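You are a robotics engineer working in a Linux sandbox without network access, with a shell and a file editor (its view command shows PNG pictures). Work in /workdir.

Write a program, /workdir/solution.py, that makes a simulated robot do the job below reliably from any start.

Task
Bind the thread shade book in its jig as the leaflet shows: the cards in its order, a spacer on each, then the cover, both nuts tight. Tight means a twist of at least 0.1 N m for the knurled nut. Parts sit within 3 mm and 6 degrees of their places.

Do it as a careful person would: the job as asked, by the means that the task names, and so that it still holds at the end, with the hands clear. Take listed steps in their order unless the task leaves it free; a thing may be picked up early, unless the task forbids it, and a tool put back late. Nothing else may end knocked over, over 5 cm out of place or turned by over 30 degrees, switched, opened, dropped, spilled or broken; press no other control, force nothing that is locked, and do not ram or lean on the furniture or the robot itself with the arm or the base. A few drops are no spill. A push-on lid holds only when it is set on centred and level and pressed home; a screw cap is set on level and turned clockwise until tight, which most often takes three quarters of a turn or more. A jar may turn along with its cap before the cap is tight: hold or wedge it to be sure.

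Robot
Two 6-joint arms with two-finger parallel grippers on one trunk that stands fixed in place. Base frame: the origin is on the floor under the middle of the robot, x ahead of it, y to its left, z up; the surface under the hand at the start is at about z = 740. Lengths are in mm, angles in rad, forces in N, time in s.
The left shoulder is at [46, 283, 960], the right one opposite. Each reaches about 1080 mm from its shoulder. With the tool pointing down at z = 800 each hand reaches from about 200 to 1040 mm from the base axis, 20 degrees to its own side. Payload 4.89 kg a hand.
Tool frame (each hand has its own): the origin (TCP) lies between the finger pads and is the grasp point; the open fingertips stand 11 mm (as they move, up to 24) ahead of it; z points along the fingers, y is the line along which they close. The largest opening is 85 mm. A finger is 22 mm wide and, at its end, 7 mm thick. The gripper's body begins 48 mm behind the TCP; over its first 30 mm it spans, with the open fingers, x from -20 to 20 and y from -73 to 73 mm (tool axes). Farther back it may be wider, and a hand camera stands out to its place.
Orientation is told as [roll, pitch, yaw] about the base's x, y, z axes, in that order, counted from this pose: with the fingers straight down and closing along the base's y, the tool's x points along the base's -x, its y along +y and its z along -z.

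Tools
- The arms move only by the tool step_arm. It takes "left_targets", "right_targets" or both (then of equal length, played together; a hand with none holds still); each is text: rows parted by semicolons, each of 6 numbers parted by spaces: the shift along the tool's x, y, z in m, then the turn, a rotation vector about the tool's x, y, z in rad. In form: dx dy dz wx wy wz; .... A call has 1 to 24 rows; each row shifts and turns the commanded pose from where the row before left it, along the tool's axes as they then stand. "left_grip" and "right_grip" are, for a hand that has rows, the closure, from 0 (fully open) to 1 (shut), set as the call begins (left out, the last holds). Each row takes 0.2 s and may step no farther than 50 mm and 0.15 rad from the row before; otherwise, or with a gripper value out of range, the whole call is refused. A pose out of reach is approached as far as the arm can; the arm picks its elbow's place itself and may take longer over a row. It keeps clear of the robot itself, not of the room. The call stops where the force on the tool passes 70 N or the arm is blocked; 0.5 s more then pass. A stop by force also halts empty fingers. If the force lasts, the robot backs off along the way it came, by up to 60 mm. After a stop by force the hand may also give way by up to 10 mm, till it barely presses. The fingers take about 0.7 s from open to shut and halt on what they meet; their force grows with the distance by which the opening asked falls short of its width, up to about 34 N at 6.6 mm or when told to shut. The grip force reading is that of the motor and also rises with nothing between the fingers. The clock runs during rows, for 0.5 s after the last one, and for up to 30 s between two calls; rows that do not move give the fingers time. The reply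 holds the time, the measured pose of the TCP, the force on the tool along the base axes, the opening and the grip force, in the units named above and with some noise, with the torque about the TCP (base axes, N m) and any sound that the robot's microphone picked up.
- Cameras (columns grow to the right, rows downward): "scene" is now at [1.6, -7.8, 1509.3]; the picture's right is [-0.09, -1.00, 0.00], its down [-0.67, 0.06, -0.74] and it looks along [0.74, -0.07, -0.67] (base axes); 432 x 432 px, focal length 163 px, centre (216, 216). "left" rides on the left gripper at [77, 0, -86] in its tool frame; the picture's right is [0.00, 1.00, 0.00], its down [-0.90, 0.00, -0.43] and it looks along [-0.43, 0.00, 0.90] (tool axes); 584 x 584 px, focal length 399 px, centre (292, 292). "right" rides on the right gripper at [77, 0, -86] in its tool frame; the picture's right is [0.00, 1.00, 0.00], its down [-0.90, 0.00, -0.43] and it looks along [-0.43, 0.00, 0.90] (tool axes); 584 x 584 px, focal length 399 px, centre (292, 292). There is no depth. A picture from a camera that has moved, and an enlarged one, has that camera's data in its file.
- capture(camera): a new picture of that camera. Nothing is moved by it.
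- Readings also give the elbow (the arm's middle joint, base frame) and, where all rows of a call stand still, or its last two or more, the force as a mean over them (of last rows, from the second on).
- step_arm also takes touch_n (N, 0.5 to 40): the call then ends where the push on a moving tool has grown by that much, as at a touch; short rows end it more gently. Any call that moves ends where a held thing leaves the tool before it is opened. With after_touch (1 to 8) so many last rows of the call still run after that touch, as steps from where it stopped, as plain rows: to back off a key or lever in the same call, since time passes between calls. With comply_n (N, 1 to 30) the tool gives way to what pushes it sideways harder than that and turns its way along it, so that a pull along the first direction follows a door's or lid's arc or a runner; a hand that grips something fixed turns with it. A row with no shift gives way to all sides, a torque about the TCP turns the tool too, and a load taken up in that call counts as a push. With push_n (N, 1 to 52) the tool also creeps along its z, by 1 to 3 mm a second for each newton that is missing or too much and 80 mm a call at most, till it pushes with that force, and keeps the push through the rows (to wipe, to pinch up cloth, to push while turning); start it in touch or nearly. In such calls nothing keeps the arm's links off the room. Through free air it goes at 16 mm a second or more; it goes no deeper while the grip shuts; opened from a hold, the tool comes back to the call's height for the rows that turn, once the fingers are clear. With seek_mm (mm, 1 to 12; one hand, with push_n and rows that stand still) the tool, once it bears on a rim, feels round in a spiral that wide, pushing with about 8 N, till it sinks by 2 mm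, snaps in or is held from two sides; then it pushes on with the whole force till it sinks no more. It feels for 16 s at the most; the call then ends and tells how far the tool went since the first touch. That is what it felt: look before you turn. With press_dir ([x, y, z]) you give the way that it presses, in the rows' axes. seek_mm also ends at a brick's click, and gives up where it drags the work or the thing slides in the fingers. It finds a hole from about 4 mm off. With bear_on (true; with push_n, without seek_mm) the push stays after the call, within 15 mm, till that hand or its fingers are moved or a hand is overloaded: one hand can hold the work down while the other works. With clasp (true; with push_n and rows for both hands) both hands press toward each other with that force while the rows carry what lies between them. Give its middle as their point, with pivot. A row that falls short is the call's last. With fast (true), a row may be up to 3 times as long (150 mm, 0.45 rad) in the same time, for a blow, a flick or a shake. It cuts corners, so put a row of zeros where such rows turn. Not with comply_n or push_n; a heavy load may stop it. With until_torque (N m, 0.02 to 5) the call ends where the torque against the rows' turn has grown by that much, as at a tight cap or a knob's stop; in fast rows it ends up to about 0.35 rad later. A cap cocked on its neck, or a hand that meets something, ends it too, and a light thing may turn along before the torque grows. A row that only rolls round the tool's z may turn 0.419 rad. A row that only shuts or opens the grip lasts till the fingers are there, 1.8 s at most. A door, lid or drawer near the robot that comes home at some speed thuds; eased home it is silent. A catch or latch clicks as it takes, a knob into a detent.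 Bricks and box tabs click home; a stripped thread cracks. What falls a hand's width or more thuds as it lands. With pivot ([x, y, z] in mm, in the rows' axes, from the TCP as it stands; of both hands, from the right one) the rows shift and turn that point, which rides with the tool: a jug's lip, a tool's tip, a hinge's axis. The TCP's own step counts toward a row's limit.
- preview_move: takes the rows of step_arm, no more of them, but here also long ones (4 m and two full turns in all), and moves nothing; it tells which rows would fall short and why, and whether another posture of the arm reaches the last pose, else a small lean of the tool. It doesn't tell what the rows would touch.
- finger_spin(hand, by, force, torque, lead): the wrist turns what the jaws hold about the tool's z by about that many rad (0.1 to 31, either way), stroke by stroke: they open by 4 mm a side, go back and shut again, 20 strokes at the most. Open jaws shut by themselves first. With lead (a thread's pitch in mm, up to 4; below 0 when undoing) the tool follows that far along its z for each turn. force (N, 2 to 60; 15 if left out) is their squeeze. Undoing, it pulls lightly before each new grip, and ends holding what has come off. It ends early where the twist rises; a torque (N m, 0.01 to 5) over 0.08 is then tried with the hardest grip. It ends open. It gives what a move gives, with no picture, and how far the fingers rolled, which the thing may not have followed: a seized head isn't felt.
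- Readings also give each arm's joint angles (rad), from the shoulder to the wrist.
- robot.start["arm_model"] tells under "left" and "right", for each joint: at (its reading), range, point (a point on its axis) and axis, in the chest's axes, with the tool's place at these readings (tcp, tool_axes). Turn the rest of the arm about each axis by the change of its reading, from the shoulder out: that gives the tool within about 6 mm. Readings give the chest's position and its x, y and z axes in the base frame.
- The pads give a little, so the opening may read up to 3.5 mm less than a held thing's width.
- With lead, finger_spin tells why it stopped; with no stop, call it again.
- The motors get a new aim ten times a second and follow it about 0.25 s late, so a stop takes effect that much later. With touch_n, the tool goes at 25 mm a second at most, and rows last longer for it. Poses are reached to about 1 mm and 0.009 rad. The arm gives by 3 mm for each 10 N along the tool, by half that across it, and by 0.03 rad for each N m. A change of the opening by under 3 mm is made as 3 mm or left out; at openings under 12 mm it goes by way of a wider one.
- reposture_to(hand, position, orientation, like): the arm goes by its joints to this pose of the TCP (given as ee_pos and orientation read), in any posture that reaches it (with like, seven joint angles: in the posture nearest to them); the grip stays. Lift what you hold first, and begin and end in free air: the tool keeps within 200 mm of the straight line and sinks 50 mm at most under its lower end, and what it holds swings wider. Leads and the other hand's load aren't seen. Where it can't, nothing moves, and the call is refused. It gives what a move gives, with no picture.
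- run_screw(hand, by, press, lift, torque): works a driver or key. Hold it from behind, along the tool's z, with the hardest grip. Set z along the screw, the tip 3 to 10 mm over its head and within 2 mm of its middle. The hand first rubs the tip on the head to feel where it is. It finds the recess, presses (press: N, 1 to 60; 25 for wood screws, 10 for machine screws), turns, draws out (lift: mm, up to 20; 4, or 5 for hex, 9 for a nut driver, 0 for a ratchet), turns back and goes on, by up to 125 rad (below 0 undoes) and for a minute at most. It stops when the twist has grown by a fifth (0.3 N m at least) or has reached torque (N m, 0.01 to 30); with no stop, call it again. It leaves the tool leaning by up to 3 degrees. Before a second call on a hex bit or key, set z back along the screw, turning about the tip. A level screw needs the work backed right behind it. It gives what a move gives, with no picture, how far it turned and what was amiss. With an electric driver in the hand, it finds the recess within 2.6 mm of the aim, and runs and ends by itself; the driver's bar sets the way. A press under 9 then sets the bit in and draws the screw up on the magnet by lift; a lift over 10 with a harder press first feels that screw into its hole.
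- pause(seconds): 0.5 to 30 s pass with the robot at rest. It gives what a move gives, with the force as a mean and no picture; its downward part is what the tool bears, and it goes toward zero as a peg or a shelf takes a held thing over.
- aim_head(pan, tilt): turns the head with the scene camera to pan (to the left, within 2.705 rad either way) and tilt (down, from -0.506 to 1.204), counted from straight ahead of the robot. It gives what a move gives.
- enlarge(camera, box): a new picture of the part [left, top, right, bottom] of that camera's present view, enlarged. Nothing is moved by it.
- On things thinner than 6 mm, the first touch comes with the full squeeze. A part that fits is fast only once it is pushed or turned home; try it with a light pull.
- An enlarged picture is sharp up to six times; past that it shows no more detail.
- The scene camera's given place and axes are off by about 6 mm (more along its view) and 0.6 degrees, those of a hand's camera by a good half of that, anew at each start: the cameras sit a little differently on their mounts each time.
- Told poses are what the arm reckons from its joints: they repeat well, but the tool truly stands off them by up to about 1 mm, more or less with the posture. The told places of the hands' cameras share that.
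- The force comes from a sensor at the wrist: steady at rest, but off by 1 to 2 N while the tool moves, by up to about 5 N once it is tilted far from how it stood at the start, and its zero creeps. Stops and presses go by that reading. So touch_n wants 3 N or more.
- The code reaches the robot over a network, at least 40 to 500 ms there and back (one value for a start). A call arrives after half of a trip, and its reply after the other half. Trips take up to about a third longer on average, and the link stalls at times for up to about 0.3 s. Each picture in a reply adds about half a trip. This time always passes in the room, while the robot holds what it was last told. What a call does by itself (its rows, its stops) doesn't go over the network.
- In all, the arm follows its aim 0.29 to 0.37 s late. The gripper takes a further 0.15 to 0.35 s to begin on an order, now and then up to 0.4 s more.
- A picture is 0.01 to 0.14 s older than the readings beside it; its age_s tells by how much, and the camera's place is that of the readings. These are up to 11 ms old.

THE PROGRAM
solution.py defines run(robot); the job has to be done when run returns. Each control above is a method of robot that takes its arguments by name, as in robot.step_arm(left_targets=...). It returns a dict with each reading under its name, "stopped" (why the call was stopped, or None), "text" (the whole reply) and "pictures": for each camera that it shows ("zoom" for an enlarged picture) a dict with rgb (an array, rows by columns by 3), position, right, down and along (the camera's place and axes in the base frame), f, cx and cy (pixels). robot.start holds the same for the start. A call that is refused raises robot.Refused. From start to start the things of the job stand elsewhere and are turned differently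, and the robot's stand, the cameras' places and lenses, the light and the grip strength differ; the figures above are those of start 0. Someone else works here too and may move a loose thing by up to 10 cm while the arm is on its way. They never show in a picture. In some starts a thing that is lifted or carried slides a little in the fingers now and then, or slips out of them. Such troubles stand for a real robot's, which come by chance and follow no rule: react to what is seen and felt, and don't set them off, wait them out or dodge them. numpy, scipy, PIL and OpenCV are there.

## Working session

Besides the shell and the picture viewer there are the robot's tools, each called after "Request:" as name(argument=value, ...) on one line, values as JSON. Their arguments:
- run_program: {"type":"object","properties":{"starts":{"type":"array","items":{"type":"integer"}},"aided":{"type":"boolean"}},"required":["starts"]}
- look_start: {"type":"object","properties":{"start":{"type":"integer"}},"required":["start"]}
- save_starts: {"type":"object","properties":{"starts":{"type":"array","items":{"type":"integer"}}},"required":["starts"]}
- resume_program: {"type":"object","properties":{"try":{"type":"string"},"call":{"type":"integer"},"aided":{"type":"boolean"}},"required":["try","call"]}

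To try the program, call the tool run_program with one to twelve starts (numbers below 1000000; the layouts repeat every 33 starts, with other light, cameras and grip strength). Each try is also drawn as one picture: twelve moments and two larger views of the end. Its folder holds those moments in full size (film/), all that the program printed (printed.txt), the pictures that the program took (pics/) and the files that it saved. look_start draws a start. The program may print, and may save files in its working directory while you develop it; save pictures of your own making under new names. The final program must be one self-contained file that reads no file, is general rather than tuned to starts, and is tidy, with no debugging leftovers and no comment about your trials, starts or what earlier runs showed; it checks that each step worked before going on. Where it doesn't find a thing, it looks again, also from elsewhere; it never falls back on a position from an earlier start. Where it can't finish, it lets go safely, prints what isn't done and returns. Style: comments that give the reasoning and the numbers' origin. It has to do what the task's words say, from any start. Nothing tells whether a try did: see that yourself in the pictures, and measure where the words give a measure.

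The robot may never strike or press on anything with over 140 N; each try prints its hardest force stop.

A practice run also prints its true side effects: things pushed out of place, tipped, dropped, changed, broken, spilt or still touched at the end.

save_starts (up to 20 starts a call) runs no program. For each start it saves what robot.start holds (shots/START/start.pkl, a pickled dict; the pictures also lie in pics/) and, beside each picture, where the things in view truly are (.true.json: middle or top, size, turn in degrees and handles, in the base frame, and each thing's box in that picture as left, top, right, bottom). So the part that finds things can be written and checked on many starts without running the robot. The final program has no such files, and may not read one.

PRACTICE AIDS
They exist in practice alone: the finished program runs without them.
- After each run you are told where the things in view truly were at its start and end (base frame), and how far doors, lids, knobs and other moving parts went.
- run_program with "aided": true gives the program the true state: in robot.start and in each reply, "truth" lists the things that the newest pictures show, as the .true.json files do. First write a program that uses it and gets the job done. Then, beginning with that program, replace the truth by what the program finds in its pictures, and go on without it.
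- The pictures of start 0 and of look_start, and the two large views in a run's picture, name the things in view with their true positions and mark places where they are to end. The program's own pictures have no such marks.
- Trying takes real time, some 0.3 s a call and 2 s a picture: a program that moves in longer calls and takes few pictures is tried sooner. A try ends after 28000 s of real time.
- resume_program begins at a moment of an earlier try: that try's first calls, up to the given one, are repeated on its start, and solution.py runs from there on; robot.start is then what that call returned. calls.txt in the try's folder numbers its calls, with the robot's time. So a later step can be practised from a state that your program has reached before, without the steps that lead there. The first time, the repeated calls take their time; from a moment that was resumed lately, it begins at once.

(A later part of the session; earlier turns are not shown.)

```bash
cd /workdir && cat src/6_job.py
```

```text
# ---- The job ----------------------------------------------------------------

# Survey points: y, and the side to which the hand leans. From 430 mm a view
# covers 315 mm away from that side and 55 toward it, up to the fingers, so each
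# 150 mm part shows whole in one of them.
STATIONS = {"left": ((260, 1), (440, 1), (380, -1)), "right": ((-130, -1), (-330, -1), (-280, 1))}
LEANS = np.radians([0, 10, 20, 28, 35])
HOVER = 60.0                # from this high over its grasp the camera sees a part whole
# How much a thing's pose is in doubt, along and about its own axes:
FLAT = np.array([3, 3, 0.7, 0.005, 0.005, 0.03])    # on the rails or the table
ASKEW = np.array([4, 4, 7, 0.08, 0.08, 0.05])       # anywhere else
SLIDE = np.array([0.7, 4, 2.5, 0.08, 0.04, 0.015])  # in the fingers
# A nut's grasps: the lean, and how far off the pads' middle the nut sits. An
# offset clears a wall beside the nut, or brings it to the pads' low corner.
NUT_GRASPS = ((0, 0), (0, 4), (0, -4), (0.2, 2.5), (0.38, 4.5), (0.55, 6), (0.65, 6.5))
NUT_GAP = 2 * NUT_RADIUS + 8
FINGER_ROOM = 14.0          # a 7 mm finger, opened by 4 mm, and 3 mm to spare


def grasp_on(kind, side, lean, depth):
    """The tool's pose in a part's frame: across its width, with the pads' low
    corners at a depth under it. It grips 10 mm off the middle, away from the
    camera, so that both holes stay in view and the pads pass between the rails."""
    axes = crosswise(side, lean)
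    tips = np.array([0, 10 * side, PAD * np.sin(lean) - depth])
    return Pose(tips - axes[:, 2] * tip_reach(SHAPES[kind].width), axes)


def hook_on(kind, lean):
    """The tool's pose in a part's frame with both fingertips 3 mm behind its
    far edge, leaning forward, and their opening. They stand between a card
    rest's rails (at 50 mm) or outside the spacer rest's (at 32 mm)."""
    width, thick, _ = SHAPES[kind]
    gap = OPEN if kind == "spacer" else 56.0
    axes = about("y", -lean) @ FINGERS_DOWN
    corner = np.array([width / 2 + 3 + (4 + thick) * np.tan(lean), 0, -4])
    return Pose(corner - axes @ (PAD, 0, tip_reach(gap)), axes), gap


def nut_grasp(lean=0, offset=0):
    """The tool's pose in a nut's frame, with the camera on the high side and
    the pads' low corners 2.5 mm over the nut's underside."""
    axes = about("y", lean) @ FINGERS_DOWN
    tips = np.array([-offset, 0, 2.5 + PAD * np.sin(lean)])
    return Pose(tips - axes[:, 2] * tip_reach(2 * NUT_RADIUS), axes)


def crowding(picture, jig, nut, points):
    """The share of some points round a nut under which the table isn't bare."""
    if nut.p[2] > RAILS + 10:       # on the cover, with nothing beside it
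        return 0
    points = points * (1, 1, 0) + nut.p[2] * UP
    pixels = picture.project(points)
    covered = picture.sample((1 - picture.classes["table"]) * picture.free, pixels)
    # The nut's own image is no obstacle; the jig's plate is almost table-grey.
    own = picture.on_plane(picture.project(nut @ (np.linspace(0, NUT_HEIGHT, 5)[:, None] * UP)), nut.p[2])
    covered[norm(points[:, None] - own).min(1) < NUT_RADIUS + 2.5] = 0
    if nut.p[2] < PLATE - 3:
        covered[(abs(jig.inv() @ points)[:, :2] < PLATE_HALF).all(1)] = 1
    return covered.mean()


def pad_room(kind):
    """How high over a part's seat the pads stay: clear of the layer below, or
    of the threads beside a spacer."""
    return 0.5 + (THREADS_TOP - CARD.thick) * (kind == "spacer")


def pad_corners(gap):
    return dots((-PAD, PAD), (-gap / 2, gap / 2), tip_reach(gap))


def locate(picture, kind, guess, tries):
    """A loose part's pose near a guess, or None. It most likely lies flat on
    the rails or the table; failing that, its height and tilt are fitted too."""
    for z in sorted((RAILS, TABLE), key=lambda z: abs(z - guess.p[2])):
        found = measure(picture, kind, level(picture.on_plane(picture.project(guess.p), z), guess.yaw), FLAT, tries)
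        # The outline's size tells the height to about a fiftieth of the distance.
        flat = abs(found.pose.p[2] - z) < 0.02 * norm(found.pose.p - picture.camera.p)
        if flat and found.share > 0.82 and shows_colour(picture, kind, found.pose):
            return found._replace(pose=level(found.pose.p, found.pose.yaw).at_height(z))
    narrow = (1, 1, 1, 1, 0.1 if kind == "spacer" else 1, 1)     # a spacer doesn't show how it is rolled
    rough, _ = climb(picture, kind, guess, np.array([6, 6, 12, 0.1, 0.25, 0.05]) * narrow)
    found = max((measure(picture, kind, start, ASKEW * narrow, tries) for start in (guess, rough)),
                key=lambda result: result.share)
    return found if found.share > 0.75 and shows_colour(picture, kind, found.pose) else None


def on_rails(place):
    return place.p[2] == RAILS


def squared(kind, place):
    """The frame in which to grip a part, and its width there. Where it lies
    rolled about its length, the fingers stay upright and reach for its low edge."""
    width, thick, _ = SHAPES[kind]
    roll = np.arctan2(place.R[2, 0], place.R[2, 2])
    if abs(roll) < 0.1:
        return place, width
    rise = abs(np.sin(roll))
    return (place @ Pose(R=about("y", roll))).raised(-rise * width / 2), width * np.cos(roll) + thick * rise


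def sightings(picture, kind):
    """The things of a kind in a picture, as (merit, pose): found by their
    colours and confirmed by their edges."""
    if kind == "nut":       # the nuts printed on the leaflet reach a likeness of 0.8
        return [(score, pose) for score, pose in detect(picture, kind, TABLE) if score > 0.87]
    found = []
    for score, guess in detect(picture, kind, RAILS - 3):
        result = locate(picture, kind, guess, 2) if score > 0.35 else None
        if result:
            half_turn = kind == "spacer" and abs(result.pose.yaw) > np.pi / 2       # it has no front
            found.append((score + result.share, result.pose @ level((0, 0, 0), np.pi * half_turn)))
    return found


def twist_of(reply):
    """The twist (N m) at which a spin ended; 0 if it didn't end by one."""
    reason = reply["stopped"] or ""
    slip = re.search(r"about ([\d.]+) N m", reason)
    return float(slip[1]) if slip else np.inf if "torque asked for" in reason else 0


class Binder:
    """Does the job, and keeps what has been seen and done so far."""

    def __init__(self, robot):
        self.robot = robot
        self.arms = [Arm(robot, "left"), Arm(robot, "right")]
        self.working = None     # the one arm that isn't parked
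        self.jig = {}           # the jig's pose as each arm reckons it
        self.places = {}        # for each kind, the poses of the loose things
        self.home = {}          # for each kind, the place on the rails that was vacated last
        self.needed = {**dict.fromkeys(SHAPES, 1), "spacer": len(COLOURS), "nut": 2}
        self.height = BOARD_THICK   # of the stack, over the plate
        self.top = {}           # the stack's top as each arm's fingertips feel it

    def use(self, arm):
        """Only one arm at a time is over the work."""
        if self.working not in (None, arm):
            self.working.park()
        self.working = arm

    # -- Looking --

    def views(self):
        """Pictures from all survey points, the working arm's first."""
        for arm in sorted(self.arms, key=lambda arm: arm is not self.working):
            self.use(arm)
            for y, side in STATIONS[arm.side]:
                arm.travel(arm.view_of(np.array([860, y, TABLE]), 430, side), gap=OPEN)
                yield arm.picture()

    def leaflet_views(self):
        """Pictures of the leaflet: through the head, then through each hand."""
        self.robot.aim_head(pan=0.0, tilt=0.55)
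        whole = Picture(self.robot.capture(camera="scene")["pictures"]["scene"])

        def enlarged(middle, half):
            pixel, half = whole.project(middle), half * whole.f / norm(middle - whole.camera.p)
            box = np.clip(np.r_[pixel - half, pixel + half], 0, len(whole.rgb))
            reply = self.robot.enlarge(camera="scene", box=[int(edge) for edge in box])
            return Picture(reply["pictures"]["zoom"], whole.white)

        behind = np.array([1180, 0, TABLE + 130])
        leaflet = find_leaflet(enlarged(behind, 650))
        if leaflet is not None:
            behind = leaflet.p
            yield enlarged(behind, 270)
        for arm in self.arms:
            self.use(arm)
            arm.travel(arm.aimed_at(behind, 560, about("y", -0.9) @ crosswise(arm.sign, 0.44)), gap=OPEN)
            yield arm.picture()

    def read_leaflet(self):
        for picture in self.leaflet_views():
            leaflet = find_leaflet(picture)
            order = leaflet and card_order(picture, leaflet)
            if order:
                return order
        raise Unfinished("the leaflet could not be read")

    def find_jig(self):
        for picture in self.views():
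            for score, pose in detect(picture, "jig", PLATE):
                if score > 0.75:
                    # Board and plate look alike after half a turn; the posts don't.
                    both = [measure(picture, "jig", pose @ level((0, 0, 0), turn), FLAT * (1, 1, 4, 6, 6, 1), 0)
                            for turn in (0, np.pi)]
                    pose = max(both, key=lambda result: result.share).pose
                    return level(pose.p, pose.yaw).at_height(PLATE)
        raise Unfinished("the jig was not found")

    def calibrate(self, arm, jig):
        """Finds the camera's true place on the hand, which is told only to
        several mm, and the jig's pose. Views that differ by a roll of the hand
        tell the two apart; the last view is taken in the working posture."""
        self.use(arm)
        poses = []
        for roll in (1, 0, -1):
            for slant in np.arange(0, 0.8, 0.05):
                axes = (about("z", arm.heading(jig.p)) @ about("y", -slant) @ FINGERS_DOWN
                        @ about("z", roll * arm.sign * np.pi / 2))
                pose = Pose(jig.p - 125 * axes[:, 2], axes)
                if arm.reaches(pose):
                    break
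            poses.append(pose)
        seat = jig @ Pose((HOLE_X, 0, POST_HEIGHT + 25))
        grasps = [seat @ grasp_on("spacer", arm.sign, lean, 0) for lean in LEANS]
        poses.append(next((pose for pose in grasps if arm.reaches(pose)), poses[0]))
        pictures = []
        for pose in poses:
            arm.travel(pose, gap=OPEN)
            pictures.append(arm.picture())

        # The colours give a first estimate, near enough for the edges to take over.
        doubt = np.r_[10, 10, 0.4, 0.002, 0.002, 0.05, 4, 4, 6, 0.01, 0.01, 0.01]
        corners = dots((-29, 29), (-HALF_LENGTH, HALF_LENGTH), BOARD_THICK)
        shown = [picture.project(climb(picture, "jig", jig, (8, 8, 5, 0, 0, 0.03))[0] @ corners)
                 for picture in pictures]

        def cost(steps):
            pose, change = jig.nudged((steps * doubt)[:6]), (steps * doubt)[6:]
            misses = [picture.project(pose @ corners, picture.camera.nudged(change)) - pixels
                      for picture, pixels in zip(pictures, shown)]
            return np.r_[np.ravel(misses) / 3, steps]

        start = least_squares(cost, np.zeros(12), loss="soft_l1").x
        result = fit(pictures, "jig", jig, doubt, start, reach=4)
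        if result.share < 0.7:
            return False
        arm.correction = arm.correction @ result.correction
        pictures[-1].camera = pictures[-1].camera @ result.correction
        self.jig[arm] = level(result.pose.p, result.pose.yaw)
        self.sight_posts(arm, pictures[-1])
        self.top[arm] = self.feel_top(arm)
        return True

    def sight_posts(self, arm, picture, which="posts"):
        """Updates the jig's pose from the posts' tips. What the arm reckons is
        off by up to 1 mm with its posture, so this is done near the one in
        which it threads."""
        result = fit([picture], which, self.jig[arm], np.array([0.5, 0.5, 0.2, 0, 0, 0.005]), reach=1.5)
        if result.share > 0.85:
            self.jig[arm] = result.pose

    def survey(self, kinds):
        """Finds the loose things of these kinds anew: the likeliest sightings,
        as many as are still needed, leaving out what is on the posts."""
        found = {kind: [] for kind in kinds}
        for picture in self.views():
            for kind in kinds:
                found[kind] += sightings(picture, kind)
        for kind in kinds:
            places = [self.seat(self.working, kind) if kind in SHAPES else self.jig[self.working]]
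            for _, pose in sorted(found[kind], key=lambda item: -item[0]):
                if all(norm((pose.p - other.p)[:2]) > 12 for other in places):
                    places.append(pose)
            self.places[kind] = places[1:1 + self.needed[kind]]

    def next_place(self, kind):
        if not self.places.get(kind):
            self.survey([kind])
        if not self.places[kind]:
            raise Unfinished(f"no {kind} was found")
        if kind == "spacer":    # a dropped one may be in the way, so it comes first
            return min(self.places[kind], key=lambda pose: (on_rails(pose), pose.p[0]))
        return self.places[kind][0]

    def confirm(self, arm, kind, place, hover, gap):
        """Measures a part from over it. None if it isn't there any more."""
        self.use(arm)
        arm.travel(hover, gap=gap)
        picture = arm.picture()
        found = locate(picture, kind, place, 5)
        near = [found.pose] if found else [pose for _, pose in sightings(picture, kind) if norm(pose.p - place.p) < 35]
        self.places[kind] = [near[0] if other is place else other for other in self.places[kind]] if near else []
        return near[0] if near else None

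    # -- Cards, spacers and cover --

    def seat(self, arm, kind):
        """Where the next part belongs."""
        return self.jig[arm] @ Pose((HOLE_X - SHAPES[kind].hole_x, 0, self.height))

    def arms_for(self, place):
        """Both arms, the one on the place's side of the jig first."""
        return sorted(self.arms, key=lambda arm: arm.sign * (self.jig[arm].p[1] - place.p[1]))

    def plan(self, kind, place, goal=None):
        """The arm and the most upright grasp that reach both a part and its
        seat, or another goal; for that the hand may face either way."""
        # A deep grasp leaves room for a slide, but the top layers should pass
        # the posts' shoulders before the pads land on the stack.
        depth = np.clip(SHOULDER - 1.2 - self.height - pad_room(kind), 3, 8)
        for facing, arm, lean in product((1, -1) if goal else (1,), self.arms_for(place), LEANS):
            grasp = grasp_on(kind, facing * arm.sign, lean, depth)
            pick, put = place @ grasp, (goal or self.seat(arm, kind)) @ grasp
            if arm.reaches(pick, pick.raised(HOVER), put, put.raised(HOVER)):
                return arm, grasp
        return None

    def draw_nearer(self, kind, place, by):
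< truncated lines 305-371 >
... kind, arm.pose @ hold, SLIDE).pose

    def thread(self, arm, kind, hold):
        """Brings the held part's holes over the posts and lowers it to just
        over its seat. False if the part is lost or won't go on."""
        seat, (width, _, hole_x) = self.seat(arm, kind), SHAPES[kind]
        tips, shoulder = self.jig[arm].p[2] + POST_HEIGHT, self.jig[arm].p[2] + SHOULDER

        def tool_for(z):
            return seat.at_height(z) @ hold.inv()

        def hole_heights():
            return (arm.pose @ hold @ dots([hole_x], (-HOLE_Y, HOLE_Y), 0))[:, 2]

        if arm.travel(tool_for(tips + 14), clear=tool_for(tips + 14).p[2], step=30):
            return False
        for _ in range(4):
            hold = self.held(arm, kind, hold)
            if not arm.holds or arm.place(tool_for(tips + 3)):
                return False
            depth = -(hold.inv() @ pad_corners(width))[:, 2].min()
            low = seat.p[2] + max(depth + pad_room(kind), 1)
            arm.move(arm.aim.raised(low - tips - 3), step=5, touch_n=5)
            hold = self.held(arm, kind, hold)
            # A hole that missed its post has stayed up on the tip.
            if hole_heights().max() < tips - 4:
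                break
            if arm.move(arm.aim.raised(tips + 12 - hole_heights().min()), step=10):
                return False
        else:
            return False
        # The holes have only 0.8 mm of play on the shafts, about what the arm
        # errs by. One that has caught on a shoulder comes off it in a small circle.
        for radius in (0.7, 1.2):
            z = hole_heights().max()
            if z < max(shoulder - 1.5, low + 0.7):
                break
            arm.circle(tool_for(z), radius, min(2.5, z - low))
            arm.move(tool_for(low), step=5, touch_n=5)
        return arm.holds

    def feel_top(self, arm, expected=np.inf):
        """The height of the stack's spine, felt with the shut fingers midway
        between the posts. A part that lies higher than expected has caught on
        a tip, a shoulder or one of the jig's corners; rubbed round, it drops off."""
        middle = self.jig[arm] @ Pose((HOLE_X, 0, POST_HEIGHT + 3))
        for lean in LEANS:
            axes = crosswise(arm.sign, lean)
            low_corner = (-PAD * (lean > 0), 0, tip_reach(0))
            over = middle @ Pose(-axes @ low_corner, axes)
            if arm.reaches(over):
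                break
        arm.travel(over, clear=over.p[2], gap=0)
        arm.move(over.raised(self.height + 5 - POST_HEIGHT), step=5, touch_n=4)
        for radius in (1.2, 2.4, 3.6, 5, None):
            arm.press(POST_HEIGHT)
            top = (arm.pose @ pad_corners(0))[:, 2].min()
            if top < expected + 0.8 or not radius:
                break
            arm.circle(over.at_height(arm.aim.p[2]), radius, 1.5)
        arm.move(over)
        return top

    def seated(self, arm, kind, view):
        """Whether the part lies flat on the stack, by touch and then by sight
        from a tool pose. One that lies askew there is the next to be picked."""
        thick = SHAPES[kind].thick
        excess = self.feel_top(arm, self.top[arm] + thick) - self.top[arm] - thick
        arm.travel(view, clear=0, gap=OPEN)
        picture = arm.picture()
        self.sight_posts(arm, picture)
        seat = self.seat(arm, kind)
        if abs(excess) < 1.2 and measure(picture, kind, seat, FLAT * (0.2, 0.2, 1, 1, 1, 0.3), 6).share > 0.6:
            # Each layer gives by about 0.1 mm under the touch, so the next is compared with this one.
            self.top = {each: top + thick + excess for each, top in self.top.items()}
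            return True
        found = excess > -1.2 and locate(picture, kind, seat.raised(excess), 12)
        self.places[kind] = [found.pose] if found else []
        return False

    def put_back(self, arm, kind, hold, place):
        """Lays a held part down, to be gripped anew. False if it is lost on the way."""
        tool = place @ hold.inv()
        if not arm.holds or arm.travel(tool.raised(30), step=30):
            return False
        arm.move(tool.raised(-3), step=5, touch_n=4)
        self.places[kind].append(place)
        return True

    def add(self, kind):
        """Puts the next part on the stack."""
        for _ in range(14):
            taken = self.pick(kind)
            if taken is None:
                continue
            arm, hold, place, ready = taken
            laid_back = not (ready and self.thread(arm, kind, hold)) and self.put_back(arm, kind, hold, place)
            arm.grip(SHAPES[kind].width + 8)
            arm.move(arm.aim.raised(10), arm.aim.at_height(max(arm.aim.p[2] + 10, CLEAR - 25)), step=25)
            if laid_back:
                continue
            # Even a part that slipped from the fingers may have dropped into place.
            if ready and self.seated(arm, kind, (self.seat(arm, kind) @ hold.inv()).at_height(CLEAR - 10)):
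                self.height += SHAPES[kind].thick
                self.needed[kind] -= 1
                return
            if not ready:
                self.places[kind] = []
        raise Unfinished(f"the {kind} part could not be put on the posts")

    # -- Nuts --

    def tip(self, arm, post):
        """A nut's pose on a post's tip, turned so that the hand stands as it
        does with the cards."""
        return self.jig[arm] @ level((HOLE_X, TIPS[post][0] * HOLE_Y, POST_HEIGHT), arm.sign * np.pi / 2)

    def tool_at_tip(self, arm, post, hold):
        """The tool's pose that brings a held nut onto a post's tip, turned
        further where only then it leans the way the arm must reach."""
        poses = [self.tip(arm, post) @ level((0, 0, 0), arm.sign * turn) @ hold.inv() for turn in (0, 0.4, 0.8)]
        return min(poses, key=lambda pose: max(arm.span(pose.at_height(CLEAR)), EASY_SPAN))

    def plan_nut(self, picture, place, post):
        """The arm, the nut's frame and the grasp that reach both nut and post
        and leave the fingers the most room."""
        options = []
        for arm, (lean, offset) in product(self.arms, NUT_GRASPS):
            grasp = nut_grasp(lean, offset)
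            if not arm.reaches(self.tool_at_tip(arm, post, grasp.inv()).at_height(CLEAR)):
                continue
            # Fingers, as far up as a rest is high; then the gripper's body and the camera.
            fingers = dots(np.linspace(-13, 13 + 16 * np.tan(lean), 8) - offset, (-24, -18, -12, 12, 18, 24), 0)
            hand = grasp @ np.r_[dots((-30, 30), (-75, -40, 40, 75), -60), dots((70, 100), (-25, 25), -86)]
            for yaw in np.radians(np.arange(0, 360, 10)):
                nut = level(place.p, self.jig[arm].yaw + yaw)
                if arm.reaches(nut @ grasp, (nut @ grasp).at_height(CLEAR)):
                    cost = (30 * crowding(picture, self.jig[arm], nut, nut @ fingers)
                            + 0.15 * crowding(picture, self.jig[arm], nut, nut @ hand)
                            + lean + 0.02 * abs(offset) + 0.05 * (arm is not self.working)
                            + 0.01 * abs(arm.twist(nut @ grasp) - arm.sign * np.pi / 2))
                    options.append((cost, arm, nut, grasp))
        if not options:
            raise Unfinished("a nut is out of reach")
        return min(options, key=lambda option: option[0])[1:]

    def pick_nut(self, post):
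        """Takes the next nut. Returns the arm and the nut's pose in its tool
        frame, or None."""
        def seen_in(picture, guess):
            found = measure(picture, "nut", guess, FLAT * (1, 1, 0.3, 0, 0, 0), 6)
            return found.pose if found.share > 0.7 and shows_colour(picture, "nut", found.pose) else None

        place = self.next_place("nut")
        others = [other for other in self.places["nut"] if other is not place]
        self.places["nut"] = []     # whatever goes wrong below, they are looked for anew
        arm = self.arms_for(place)[0]
        self.use(arm)
        arm.travel(arm.view_of(place.p, 220), gap=OPEN)
        picture = arm.picture()
        nut = seen_in(picture, place)
        if nut is None:
            return None
        arm, nut, grasp = self.plan_nut(picture, nut, post)
        self.use(arm)
        # Measured again with the hand turned as it grips, the camera's error drops out.
        arm.travel((nut @ grasp).raised(HOVER), gap=NUT_GAP)
        nut = seen_in(arm.picture(), nut)
        if nut is None:
            return None
        arm.move((nut @ grasp).raised(30))
        if not arm.move(nut @ grasp, step=5, touch_n=5):
            if arm.clamp(2 * NUT_RADIUS):
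                self.places["nut"] = others
                hold = arm.pose.inv() @ nut
                return arm, hold.shifted((0, -hold.p[1], 0))
            arm.grip(NUT_GAP)
        arm.move(arm.aim.raised(HOVER))
        return None

    def set_nut(self, arm, hold, post):
        """Sets the held nut on a post. False if it is lost, has slid in the
        fingers, or doesn't find the post."""
        over = self.tool_at_tip(arm, post, hold)
        # From here the camera sees the tip past the nut.
        if arm.travel((over @ hold @ Pose((8, 0, 18)) @ hold.inv()), step=30):
            return False
        picture = arm.picture()
        self.sight_posts(arm, picture, post)
        # A slide down the fingers and one along them look alike, so a nut that slid is gripped anew.
        found = measure(picture, "nut", arm.pose @ hold, np.array([1.5, 0.6, 0.4, 0, 0, 0]), 6)
        if found.share < 0.7 or norm(found.pose.p - (arm.pose @ hold).p) > 1.6:
            return False
        hold, tip = arm.pose.inv() @ found.pose, self.tip(arm, post).p
        over = over.shifted(tip - (over @ hold).p)
        if arm.place(over.raised(3), 0.25):
            return False
        # The bore takes the tip from about 1 mm off; circles under a light push find it from farther.
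        for radius in (0.8, 1.6, 2.4, None):
            arm.press(NUT_ENTRY + 5, step=1.5)
            if not arm.holds or (arm.pose @ hold).p[2] < tip[2] - NUT_ENTRY / 2:
                return arm.holds
            if radius:
                arm.circle(over.at_height(arm.aim.p[2]), radius, 0.5)
        # Lifting a nut that the thread has caught would lift the book. Such a nut won't go sideways.
        eased = arm.aim.raised(1.5)
        arm.move(eased)
        caught = arm.move(eased @ Pose((0, 4, 0)), step=1, touch_n=4)
        arm.move(eased)
        return bool(caught)

    def rest_nut(self, arm, hold, post):
        """Stands the held nut on the cover, where it can be gripped anew,
        upright. False if it is lost on the way."""
        place = self.jig[arm] @ Pose((0, 0, self.height))
        tool = self.tool_at_tip(arm, post, hold)
        tool = tool.shifted(place.p - (tool @ hold).p)
        if not arm.holds or arm.travel(tool.raised(15), step=30):
            return False
        arm.press(20)
        self.places["nut"].insert(0, place)
        return True

    def nut_height(self, arm, post, expected):
        """How high over the cover a nut stands on a post; None if none shows there."""
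        cover, picture = self.jig[arm].p[2] + self.height, arm.picture()
        found = measure(picture, "nut", self.tip(arm, post).at_height(cover + expected),
                        np.array([0.6, 0.6, 2, 0, 0, 0]), 6)
        on_post = norm((found.pose.p - self.tip(arm, post).p)[:2]) < 3 and shows_colour(picture, "nut", found.pose)
        return found.pose.p[2] - cover if found.share > 0.6 and on_post else None

    def tighten(self, post, height):
        """Spins down the nut that stands this high over the cover, till it lies
        on the cover and bears the twist. False if no nut is on the post."""
        def grip_at(arm, height):
            return self.tip(arm, post).at_height(self.jig[arm].p[2] + self.height + height) @ nut_grasp()

        arm = min(self.arms, key=lambda arm: max(arm.span(grip_at(arm, 25)), EASY_SPAN) - (arm is self.working))
        self.use(arm)
        arm.travel(grip_at(arm, height + 18), clear=CLEAR - 15, gap=NUT_GAP)
        if self.nut_height(arm, post, height) is None:
            return False
        arm.move(grip_at(arm, height), step=5, touch_n=5)
        for _ in range(8):
            # Once the nut should be down, fingers that roll on without a stop are slipping.
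            torque = TIGHT if height > -PITCH else LEAST_TIGHT
            reply = self.robot.finger_spin(hand=arm.side, by=16 if height > 0 else 4, lead=PITCH, torque=torque)
            arm.take(reply)
            height -= reply["fingers rolled"] * PITCH / (2 * np.pi)
            if twist_of(reply) >= LEAST_TIGHT:
                arm.move(arm.aim.raised(18), step=9)
                height = self.nut_height(arm, post, 0)
                if height is not None and height < 3:
                    return True
                break
            # The hand drifts a little with each stroke.
            arm.place(Pose(grip_at(arm, max(height, 0)).p, about("z", arm.pose.yaw) @ FINGERS_DOWN), 0.5)
        raise Unfinished(f"the nut on the {post} is not tight on the cover")

    def fasten(self, post):
        """Puts a nut on a post and tightens it."""
        for _ in range(8):
            taken = self.pick_nut(post)
            if taken is None:
                continue
            arm, hold = taken
            # A hand that leans far hides the post behind the nut.
            on_post = hold.tilt > np.pi - 0.3 and self.set_nut(arm, hold, post)
            rested = not on_post and self.rest_nut(arm, hold, post)
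            arm.grip(NUT_GAP)
            arm.move(arm.aim.raised(20), step=10)
            # Even a nut that slipped from the fingers may have stayed on the post.
            if not rested and self.tighten(post, POST_HEIGHT - NUT_ENTRY - self.height):
                self.needed["nut"] -= 1
                return
        raise Unfinished(f"no nut could be set on the {post}")

    def bind(self):
        for arm in self.arms:
            arm.park()
        order = self.read_leaflet()
        jig = self.find_jig()
        for arm in self.arms:
            if not (self.calibrate(arm, jig) or self.calibrate(arm, jig)):
                raise Unfinished(f"the {arm.side} camera could not be calibrated on the jig")
        self.survey([*SHAPES, "nut"])
        for colour in order:
            self.add(colour)
            self.add("spacer")
        self.add("cover")
        for post in ("left post", "right post"):
            self.fasten(post)
        # The second nut presses the stack down further, which may ease the first.
        if not self.tighten("left post", 0):
            raise Unfinished("the first nut is no longer on its post")


def run(robot):
    binder = Binder(robot)
    try:
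        binder.bind()
    except (Unfinished, robot.Refused) as reason:
        print(f"Not done: {reason}.")
    for arm in binder.arms:
        arm.let_go()
        arm.park()
```

```bash
cd /workdir && cat src/1_core.py src/2_pic.py
```

```text
"""Binds the thread shade book in its jig.

Both hand cameras survey the table and are calibrated on the jig. Each card,
spacer and the cover is then gripped across its width, its two holes are
measured in the hand and lowered over the posts, and its seat is checked in a
picture. Last, the two nuts are set on the posts and spun tight.

Lengths are in mm, angles in rad, forces in N; poses are in the base frame
unless a comment says otherwise.
"""
import re
from collections import namedtuple
from copy import copy
from functools import cached_property
from itertools import product

import cv2
import numpy as np
from scipy.ndimage import gaussian_filter1d
from scipy.optimize import least_squares
from scipy.spatial.transform import Rotation

# ---- The work, as measured in calibrated pictures ---------------------------
# A flat part's frame lies in the middle of its underside: x points across it
# to the spine, y along it, z up.
TABLE = 740.0
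RAILS = TABLE + 19          # the rests carry the parts on two rails this high
PLATE = TABLE + 9           # the jig's plate, on which the back board lies
PLATE_HALF = (49.0, 99.0)
BOARD_THICK = 4.0
POST_HEIGHT = 41.0          # from the plate to the posts' tips
SHOULDER = 31.7             # to where the plain shafts end in a small step under the thread
HALF_LENGTH = 75.0
HOLE_X, HOLE_Y, HOLE_RADIUS = 20.4, 50.0, 3.3
POST_RADIUS = 2.45
NUT_RADIUS, NUT_HEIGHT = 8.7, 11.8      # over the knurls, and up to the chamfer of its closed top
NUT_ENTRY = 3.2             # a nut sinks this far onto a post before the thread takes it
PITCH = 0.8                 # of an M5 thread
TIGHT = 0.15                # N m: the 0.1 asked for, with room for the wrist sensor's error
LEAST_TIGHT = 0.115         # what must do where the fingers slip before that
THREADS_X, THREADS_TOP = 3.8, 4.2   # eight blocks of thread run from a card's fore edge to this x
COLOURS = ("red", "yellow", "green", "blue", "purple")

Shape = namedtuple("Shape", "width thick hole_x")
CARD = Shape(58.0, 2.0, HOLE_X)
SHAPES = {"spacer": Shape(17.0, 3.0, 0.0), "cover": Shape(58.0, 4.0, HOLE_X),
          **dict.fromkeys(COLOURS, CARD)}

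# ---- The robot, from its description and arm model --------------------------
FINGERS_DOWN = np.diag([-1.0, 1.0, -1.0])
OPEN = 85.3
PAD = 11.0                  # half a finger's width
FULL_SPAN = 817.0           # upper arm and forearm, stretched out
EASY_SPAN = FULL_SPAN - 11  # leaves the elbow bent by a third of a radian
GIVE = np.array([0.15, 0.15, 0.3])      # mm a newton, along the tool's axes
CLEAR = 850.0               # a TCP at this height passes 30 mm over the posts
UP = np.array([0.0, 0.0, 1.0])


class Unfinished(Exception):
    """A step that could not be done; the text says which."""


# ---- Geometry ---------------------------------------------------------------

def about(axis, angle):
    return Rotation.from_euler(axis, angle).as_matrix()


def turn_of(vector):
    return Rotation.from_rotvec(vector).as_matrix()


def vector_of(turn):
    return Rotation.from_matrix(turn).as_rotvec()


def wrapped(angle):
    return (angle + np.pi) % (2 * np.pi) - np.pi


def norm(vectors):
    return np.linalg.norm(vectors, axis=-1)


def unit(vectors):
    return vectors / np.maximum(norm(vectors), 1e-9)[..., None]


def dots(xs, ys, z):
    return np.array(list(product(xs, ys, [z])), float)


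def ring(radius, z, count=12):
    angles = np.arange(count) * 2 * np.pi / count
    return np.c_[radius * np.cos(angles), radius * np.sin(angles), np.full(count, z)]


class Pose:
    """A place p and axes R. pose @ other chains poses or carries points."""

    def __init__(self, p=(0, 0, 0), R=None):
        self.p = np.array(p, float)
        self.R = np.eye(3) if R is None else R

    def __matmul__(self, other):
        if isinstance(other, Pose):
            return Pose(self.p + self.R @ other.p, self.R @ other.R)
        return np.asarray(other, float) @ self.R.T + self.p

    def inv(self):
        return Pose(-self.R.T @ self.p, self.R.T)

    def shifted(self, shift):
        return Pose(self.p + shift, self.R)

    def raised(self, by):
        return self.shifted(by * UP)

    def at_height(self, z):
        return self.raised(z - self.p[2])

    def nudged(self, step):
        """Shifted by step[:3] and turned by step[3:], along its own axes."""
        return self @ Pose(step[:3], turn_of(step[3:]))

    @property
    def yaw(self):
        return np.arctan2(-self.R[0, 1], self.R[1, 1])

    @property
    def tilt(self):
        return np.arccos(np.clip(self.R[2, 2], -1, 1))


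def level(p, yaw=0.0):
    return Pose(p, about("z", yaw))


def crosswise(side, lean):
    """Tool axes that close along x and lean over to +y (side 1) or -y (side
    -1), with the camera on the high side."""
    return about("x", -side * lean) @ about("z", side * np.pi / 2) @ FINGERS_DOWN


def lean_and_roll(tool):
    """A tool's axes as a turn about the vertical (roll) from fingers down,
    followed by a turn about a level axis (lean, a rotation vector)."""
    lean = unit(np.cross(tool.R[:, 2], UP)) * (np.pi - tool.tilt)
    return lean, Pose(R=turn_of(-lean) @ tool.R).yaw


def tip_reach(gap):
    """How far the fingertips stand ahead of the TCP: they swing on 57 mm links,
    from 11 mm when open to 25 mm when nearly shut."""
    return np.sqrt(57.15 ** 2 - (gap / 2 - 5.6) ** 2) - 32.15


# ---- Arm --------------------------------------------------------------------

class Arm:
    """One arm with its gripper and camera.

    step_arm takes steps from the commanded pose, which the robot doesn't tell
    and follows only to about half a millimetre. A small Kalman filter keeps
    that pose (self.aim) from the readings, so errors don't pile up.
    """

    def __init__(self, robot, side):
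        self.robot, self.side = robot, side
        self.sign = 1 if side == "left" else -1
        self.reply = robot.start
        self.aim = self.pose
        self.doubt = np.diag([1.0] * 3 + [0.005 ** 2] * 3)
        self.shoulder = (np.array(robot.start["chest position"])
                         + robot.start["arm_model"][side]["point"][0])
        self.mount = self.pose.inv() @ told_pose(robot.start["pictures"][side])
        self.correction = Pose()    # from the camera's told pose to its true one
        self.white = None           # the table's colour in this camera
        self.load = None            # the width of the thing that was gripped

    def reading(self, name):
        return self.reply[f"{self.side}_{name}"]

    @property
    def pose(self):
        turn = Rotation.from_euler("xyz", self.reading("orientation")).as_matrix()
        return Pose(self.reading("ee_pos"), turn @ FINGERS_DOWN)

    @property
    def gap(self):
        return self.reading("finger_gap")

    @property
    def holds(self):
        """The pads give, so the opening reads up to 3.5 mm short."""
        return self.load is not None and abs(self.gap - self.load) < 3.5

    def heading(self, point):
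        """The direction of the plane in which the arm works to bring its wrist
        to a point; that plane passes the shoulder's axis 134 mm inside."""
        x, y = (point - self.shoulder)[:2]
        return np.arctan2(y, x) + self.sign * np.arcsin(min(1, 134 / np.hypot(x, y)))

    def twist(self, pose):
        """About the last joint's angle at a pose."""
        return wrapped(pose.yaw - self.heading(pose @ (0, 0, -242)))

    def span(self, pose):
        """What upper arm and forearm must span for a pose. The wrist's last
        two links measure 100 and 242 mm; the last joint ends at 3.05 rad."""
        if abs(self.twist(pose)) > 2.8:
            return np.inf
        wrist = pose @ (0, 0, -242)
        out, across, _ = about("z", self.heading(wrist)).T
        link = unit(np.cross(pose.R[:, 2], across))
        rest = wrist - 100 * link * np.sign(link @ out) - self.shoulder
        return np.hypot(rest @ out, rest[2])

    def reaches(self, *poses, limit=EASY_SPAN):
        return all(self.span(pose) <= limit for pose in poses)

    def move(self, *poses, gap=None, step=45.0, settle=0, **options):
        """Goes through the poses in straight lines, and rests for some rows.
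        Returns why the robot stopped early, or None."""
        if gap is not None:
            self.load = None
            options[f"{self.side}_grip"] = float(np.clip(1 - gap / OPEN, 0, 1))
        goals = [*poses, *poses[-1:] * settle]
        while goals:
            way = self._way(goals, step)
            way, goals = way[:25], way[25:]     # a call has 24 rows at most
            steps = [a.inv() @ b for a, b in zip(way, way[1:])]
            rows = ";".join(" ".join(f"{v:.7f}" for v in (*s.p / 1000, *vector_of(s.R))) for s in steps)
            self.take(self.robot.step_arm(**{f"{self.side}_targets": rows}, **options), way[-1])
            if self.reply["stopped"]:
                return self.reply["stopped"]
            miss = way[-1].inv() @ self.pose
            if "push_n" not in options and (norm(miss.p) > 5 or norm(vector_of(miss.R)) > 0.05):
                return "fell short"
        return None

    def _way(self, goals, step):
        """The poses from the present aim through the goals, a row apart. Lean
        and roll change separately, so that the wrist moves about straight too
        and stays within reach."""
        way = [self.aim]
        for goal in goals:
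            start = way[-1]
            (lean, roll), (end_lean, end_roll) = lean_and_roll(start), lean_and_roll(goal)
            # The roll goes the way round that the last joint allows.
            swing = end_roll - roll
            swing += 2 * np.pi * round((self.twist(goal) - self.twist(start) - swing) / (2 * np.pi))
            count = max(norm(goal.p - start.p) / step, (abs(swing) + norm(end_lean - lean)) / 0.14, 1)
            for t in np.linspace(0, 1, int(np.ceil(count - 0.01)) + 1)[1:]:
                way.append(Pose(start.p + t * (goal.p - start.p),
                                turn_of(lean + t * (end_lean - lean)) @ about("z", roll + t * swing) @ FINGERS_DOWN))
        return way

    def take(self, reply, goal=None):
        """Takes in a reply, and with it what it says of the commanded pose."""
        self.reply = reply
        pose, goal, force = self.pose, goal or self.aim, np.array(self.reading("force"))
        if norm(force) > 4:     # less may be the sensor's error
            pose = pose @ Pose(-GIVE * (force @ pose.R))
        # Rows run along the tool's axes, so an error in turn grows into one in place.
        carry = np.eye(6)
        carry[:3, 3:] = np.cross(np.eye(3), goal.p - self.aim.p).T
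        doubt = carry @ self.doubt @ carry.T + np.diag([0.08 ** 2] * 3 + [0.0003 ** 2] * 3)
        error = np.r_[pose.p - goal.p, vector_of(pose.R @ goal.R.T)]
        noise = np.diag([0.4 ** 2] * 3 + [0.003 ** 2] * 3)
        for block in (slice(0, 3), slice(3, 6)):
            e = error[block]
            unlikely = e @ np.linalg.solve((doubt + noise)[block, block], e) > 16
            if unlikely or (reply["stopped"] and block.start == 0):
                doubt[block, block] += 100 * np.outer(e, e) + noise[block, block]
        gain = doubt @ np.linalg.inv(doubt + noise)
        change = gain @ error
        self.aim = Pose(goal.p + change[:3], turn_of(change[3:]) @ goal.R)
        self.doubt = (np.eye(6) - gain) @ doubt

    def travel(self, goal, clear=CLEAR, **options):
        """Goes to a pose by way of a height at which the TCP clears the work."""
        start = self.aim
        over = [pose.at_height(clear) for pose in (start, goal) if pose.p[2] < clear - 1]
        return self.move(*over, goal, settle=1, **options)

    def place(self, goal, within=0.35):
        """Goes to a nearby pose, and corrects till the reading agrees."""
        aim = goal
        for _ in range(4):
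            stopped = self.move(aim, step=15, settle=1)
            miss = np.r_[goal.p - self.pose.p, vector_of(goal.R @ self.pose.R.T)]
            if stopped or (norm(miss[:2]) < within and norm(miss[3:]) < within / HOLE_Y):
                break
            aim = Pose(self.aim.p + miss[:3], turn_of(miss[3:]) @ self.aim.R)
        return stopped

    def grip(self, gap):
        """Opens or shuts the fingers; a row at rest lasts till they are there."""
        return self.move(self.aim, gap=gap)

    def clamp(self, width):
        """Grips a thing, and tells if that worked. The full force needs an order
        6.6 mm short of the width; fingers told to shut altogether would snap at
        a thing that slips out, and flip it."""
        self.grip(width - 8)
        self.load = width
        return self.holds

    def press(self, reach, step=2.0):
        """Goes down by up to reach mm till it touches, then 1.2 mm more: the
        arm gives by 0.3 mm a newton, so that is a push of about 4 N."""
        if self.move(self.aim.raised(-reach), step=step, touch_n=4):
            self.move(self.aim.raised(-1.2), settle=1)

    def circle(self, middle, radius, sink):
        """Goes twice round a pose and back to it, sinking on the way."""
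        shifts = np.r_[ring(radius, 0, 8), ring(radius, 0, 8), [(0, 0, 0)]] - np.outer(np.linspace(0, sink, 17), UP)
        return self.move(*(middle.shifted(shift) for shift in shifts), touch_n=10)

    def aimed_at(self, point, distance, axes):
        """The tool pose with these axes whose camera faces a point."""
        return Pose(point - axes @ (self.mount @ (0, 0, distance)), axes)

    def view_of(self, point, distance, side=None):
        """A pose from which the camera looks down on a point, slanting forward
        no more than the reach needs. The camera is tilted by 0.44 on the hand."""
        for slant in np.arange(0, 0.9, 0.1):
            pose = self.aimed_at(point, distance, about("y", -slant) @ crosswise(side or self.sign, 0.44))
            if self.reaches(pose):
                break
        return pose

    def let_go(self):
        """Sets down what the fingers hold, if anything, straight below."""
        if self.holds:
            self.move(self.aim.at_height(TABLE + 20), step=5, touch_n=4)
            self.grip(self.gap + 8)
            self.move(self.aim.raised(20))

    def park(self):
        self.travel(Pose((600, 470 * self.sign, 1000), crosswise(self.sign, 0.44)), gap=OPEN)

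    def picture(self):
        shot = self.robot.capture(camera=self.side)["pictures"][self.side]
        picture = Picture(shot, self.white, self.correction, self.pose, self.gap)
        self.white = picture.white
        return picture


# ---- Pictures ---------------------------------------------------------------

def told_pose(shot):
    axes = np.array([shot["right"], shot["down"], shot["along"]]).T
    return Pose(shot["position"], Rotation.from_matrix(axes).as_matrix())


def gripper_boxes(gap):
    """Corners, in the tool frame, of boxes that enclose what the hand camera
    sees of its own gripper: the body, and a finger and its links on each side."""
    inner, tip = gap / 2, tip_reach(gap)
    boxes = [product((-30, 30), (-45, 45), (-75, -60.5))]
    for side in (1, -1):
        boxes.append([*product((-PAD, PAD), (side * inner, side * (inner + 7)), [tip]),
                      *product((-PAD, PAD), (side * inner, side * (inner + 15)), [tip - 39])])
        boxes.append([*product((-15, 15), (side * (inner + 1), side * (inner + 27)), [tip - 33]),
                      *product((-20, 20), (side * inner, side * (inner + 27)), [tip - 50]),
                      *product((-20, 20), (side * min(inner, 5), side * 73), [-70])])
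        boxes.append([*product((-6, 6), (side * (inner + 20), side * (inner + 32)), [tip - 38]),
                      *product((-6, 6), (side * 30, side * 75), [-60, -35])])
    return [np.array(list(box), float) for box in boxes]


def ramp(values, zero, one):
    return np.clip((values - zero) / (one - zero), 0, 1)


class Picture:
    """A camera's picture with its geometry and its colour classes."""

    def __init__(self, shot, white=None, correction=Pose(), tool=None, gap=None):
        self.rgb = shot["rgb"].astype(np.float32)
        self.f = shot["f"]
        self.centre = np.array([shot["cx"], shot["cy"]]) - 0.5
        self.camera = told_pose(shot) @ correction
        self.tool, self.gap = tool, gap
        self.white = self._table_colour() if white is None else white

    def project(self, points, camera=None):
        camera = camera or self.camera
        local = (points - camera.p) @ camera.R
        return local[..., :2] / np.maximum(local[..., 2:], 1) * self.f + self.centre

    def on_plane(self, pixels, z):
        """Where the rays of these pixels meet the height z."""
        flat = (np.asarray(pixels, float) - self.centre) / self.f
        rays = np.concatenate([flat, np.ones_like(flat[..., :1])], -1) @ self.camera.R.T
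        return self.camera.p + rays * (z - self.camera.p[2]) / np.minimum(rays[..., 2:], -1e-3)

    @staticmethod
    def sample(image, pixels):
        """The image's values at an array of pixels; zero outside it."""
        count = pixels.size // 2
        grid = np.zeros((count // 256 + 1, 256, 2), np.float32)     # remap wants short rows
        grid.reshape(-1, 2)[:count] = np.clip(pixels, -9, 9999).reshape(-1, 2)
        values = cv2.remap(image, grid, None, cv2.INTER_LINEAR).reshape(-1, *image.shape[2:])
        return values[:count].reshape(pixels.shape[:-1] + image.shape[2:])

    @cached_property
    def free(self):
        """1 where the view is clear of the own gripper and the picture's rim."""
        hidden = np.ones(self.rgb.shape[:2], np.uint8)
        hidden[2:-2, 2:-2] = 0
        if self.tool:
            for box in gripper_boxes(self.gap):
                corners = np.clip(self.project(self.tool @ box), -5000, 5000)
                cv2.fillConvexPoly(hidden, cv2.convexHull(np.int32(np.round(corners))), 1)
        return 1 - cv2.dilate(hidden, np.ones((5, 5))).astype(np.float32)

    def sees(self, points):
        return self.sample(self.free, self.project(points)) > 0.9

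    def _table_colour(self):
        """The grey table fills most of the work area, so the median there
        gives the camera's colour cast."""
        grid = np.stack(np.meshgrid(np.arange(680, 1080, 5), np.arange(-700, 700, 5), [TABLE]), -1)[:, :, 0]
        colours = self.sample(self.rgb, self.project(grid))[self.sees(grid)] + 1
        cast = np.median(colours / colours.mean(1, keepdims=True), axis=0)
        return (cast * np.median(colours.mean(1))).astype(np.float32)

    @cached_property
    def classes(self):
        """For each kind of surface, how well (0 to 1) each pixel's colour fits
        it. Shadows change the brightness a lot, so hue and saturation decide."""
        balanced = (cv2.GaussianBlur(self.rgb, (0, 0), 1.0) + 3) / (self.white + 3)
        hue, saturation, value = cv2.split(cv2.cvtColor(balanced, cv2.COLOR_RGB2HSV))

        def near(degrees, within):
            return ramp(abs((hue - degrees + 180) % 360 - 180), within + 6, within)

        vivid = ramp(saturation, 0.13, 0.23)
        return {"red": near(350, 15) * vivid,
                "yellow": near(44, 10) * ramp(saturation, 0.27, 0.38),
                "green": near(128, 30) * vivid,
                "blue": near(222, 16) * vivid,
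                "purple": near(272, 18) * vivid,
                "pale": (near(50, 20) * ramp(saturation, 0.04, 0.07) * ramp(saturation, 0.26, 0.2)
                         * ramp(value, 0.3, 0.5)),
                "dark": ramp(value, 0.8, 0.55),
                "table": ramp(saturation, 0.09, 0.05) * ramp(value, 0.3, 0.45)}
```

```bash
cd /workdir && sed -n 300,375p src/6_job.py
```

```text
            if arm.reaches(pick, pick.raised(HOVER), put, put.raised(HOVER)):
                return arm, grasp
        return None

    def draw_nearer(self, kind, place, by):
        """Slides a part along its rails toward the robot, after any part that
        would leave no room for a finger."""
        for other_kind in SHAPES:
            for other in self.places.get(other_kind, []):
                x, y, _ = place.inv() @ other.p
                room = -x - (SHAPES[kind].width + SHAPES[other_kind].width) / 2
                if other is not place and x < 0 and abs(y) < 100 and room - by < FINGER_ROOM - 1:
                    return self.draw_nearer(other_kind, other, by + FINGER_ROOM - room)
        arm = self.arms_for(place)[0]
        for lean in np.radians([15, 20, 25, 30, 35]):
            hook, gap = hook_on(kind, lean)
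            if arm.reaches(place @ hook, (place @ hook).raised(HOVER)):
                break
        place = self.confirm(arm, kind, place, (place @ hook).raised(HOVER), gap)
        if place is None:
            return
        if not arm.move(place @ hook, step=15, touch_n=6):
            arm.move(place @ Pose((-by - 3, 0, 0)) @ hook, step=15, touch_n=10)
            arm.move(arm.aim.shifted(3 * place.R[:, 0]))
        drawn = place @ Pose((min(0, (place.inv() @ arm.pose @ hook.inv()).p[0]), 0, 0))
        self.places[kind] = [drawn if other is place else other for other in self.places[kind]]
        arm.move(arm.aim.raised(HOVER))

    def pick(self, kind):
        """Takes the next part of a kind. Returns the arm, the part's pose in its
        tool frame, where to lay it back and whether it can go straight to the
        posts; or None if only a step toward that was done."""
        place = self.next_place(kind)
        frame, width = squared(kind, place)
        plan = ready = frame is place and self.plan(kind, place)
        if not plan and kind in self.home and not on_rails(place):
            plan = self.plan(kind, frame, self.home[kind])
        if not plan:
            by = next((by for by in range(5, 160, 5) if self.plan(kind, place @ Pose((4 - by, 0, 0)))), None)
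            if by is None or not on_rails(place):
                raise Unfinished(f"the {kind} part is out of reach")
            self.draw_nearer(kind, place, by)
            return None
        arm, grasp = plan
        seen = self.confirm(arm, kind, place, (frame @ grasp).raised(HOVER), width + 8)
        if seen is None:
            return None
        frame, across = squared(kind, seen)
        if abs(across - width) > 3 or (ready and frame is not seen) or not arm.reaches(frame @ grasp, limit=FULL_SPAN - 7):
            return None     # it lies otherwise than the plan assumed
        # Only over the rails is the way down known to be free.
        arm.move((frame @ grasp).raised(16 if on_rails(seen) else HOVER))
        # On a bare top the fingers touch down early; they need room to swing out as they shut.
        if arm.move(frame @ grasp, step=5, touch_n=5):
            arm.move(arm.aim.raised(0.3 + tip_reach(width) - tip_reach(width + 8)))
        pad_bottoms = (frame.inv() @ arm.pose @ pad_corners(width))[:, 2].reshape(2, 2).min(0)
        if pad_bottoms.max() < SHAPES[kind].thick - 0.7 + (SHAPES[kind].width - across):
            if arm.clamp(across):
                self.places[kind].remove(seen)
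                if on_rails(seen):
                    self.home[kind] = seen
                hold = arm.pose.inv() @ frame
                # The fingers centre it.
                return arm, hold.shifted((0, -hold.p[1], 0)), seen if ready else self.home[kind], bool(ready)
            if arm.gap > across - 7:    # fingers that met nothing may stand on the part, and would drag it
                arm.grip(max(arm.gap, across) + 8)
        arm.move(arm.aim.raised(HOVER), step=15)
        return None

    def held(self, arm, kind, hold):
        """The held part's pose in the tool frame, measured anew."""
        return arm.pose.inv() @ measure(arm.picture(), kind, arm.pose @ hold, SLIDE).pose

    def thread(self, arm, kind, hold):
        """Brings the held part's holes over the posts and lowers it to just
        over its seat. False if the part is lost or won't go on."""
```

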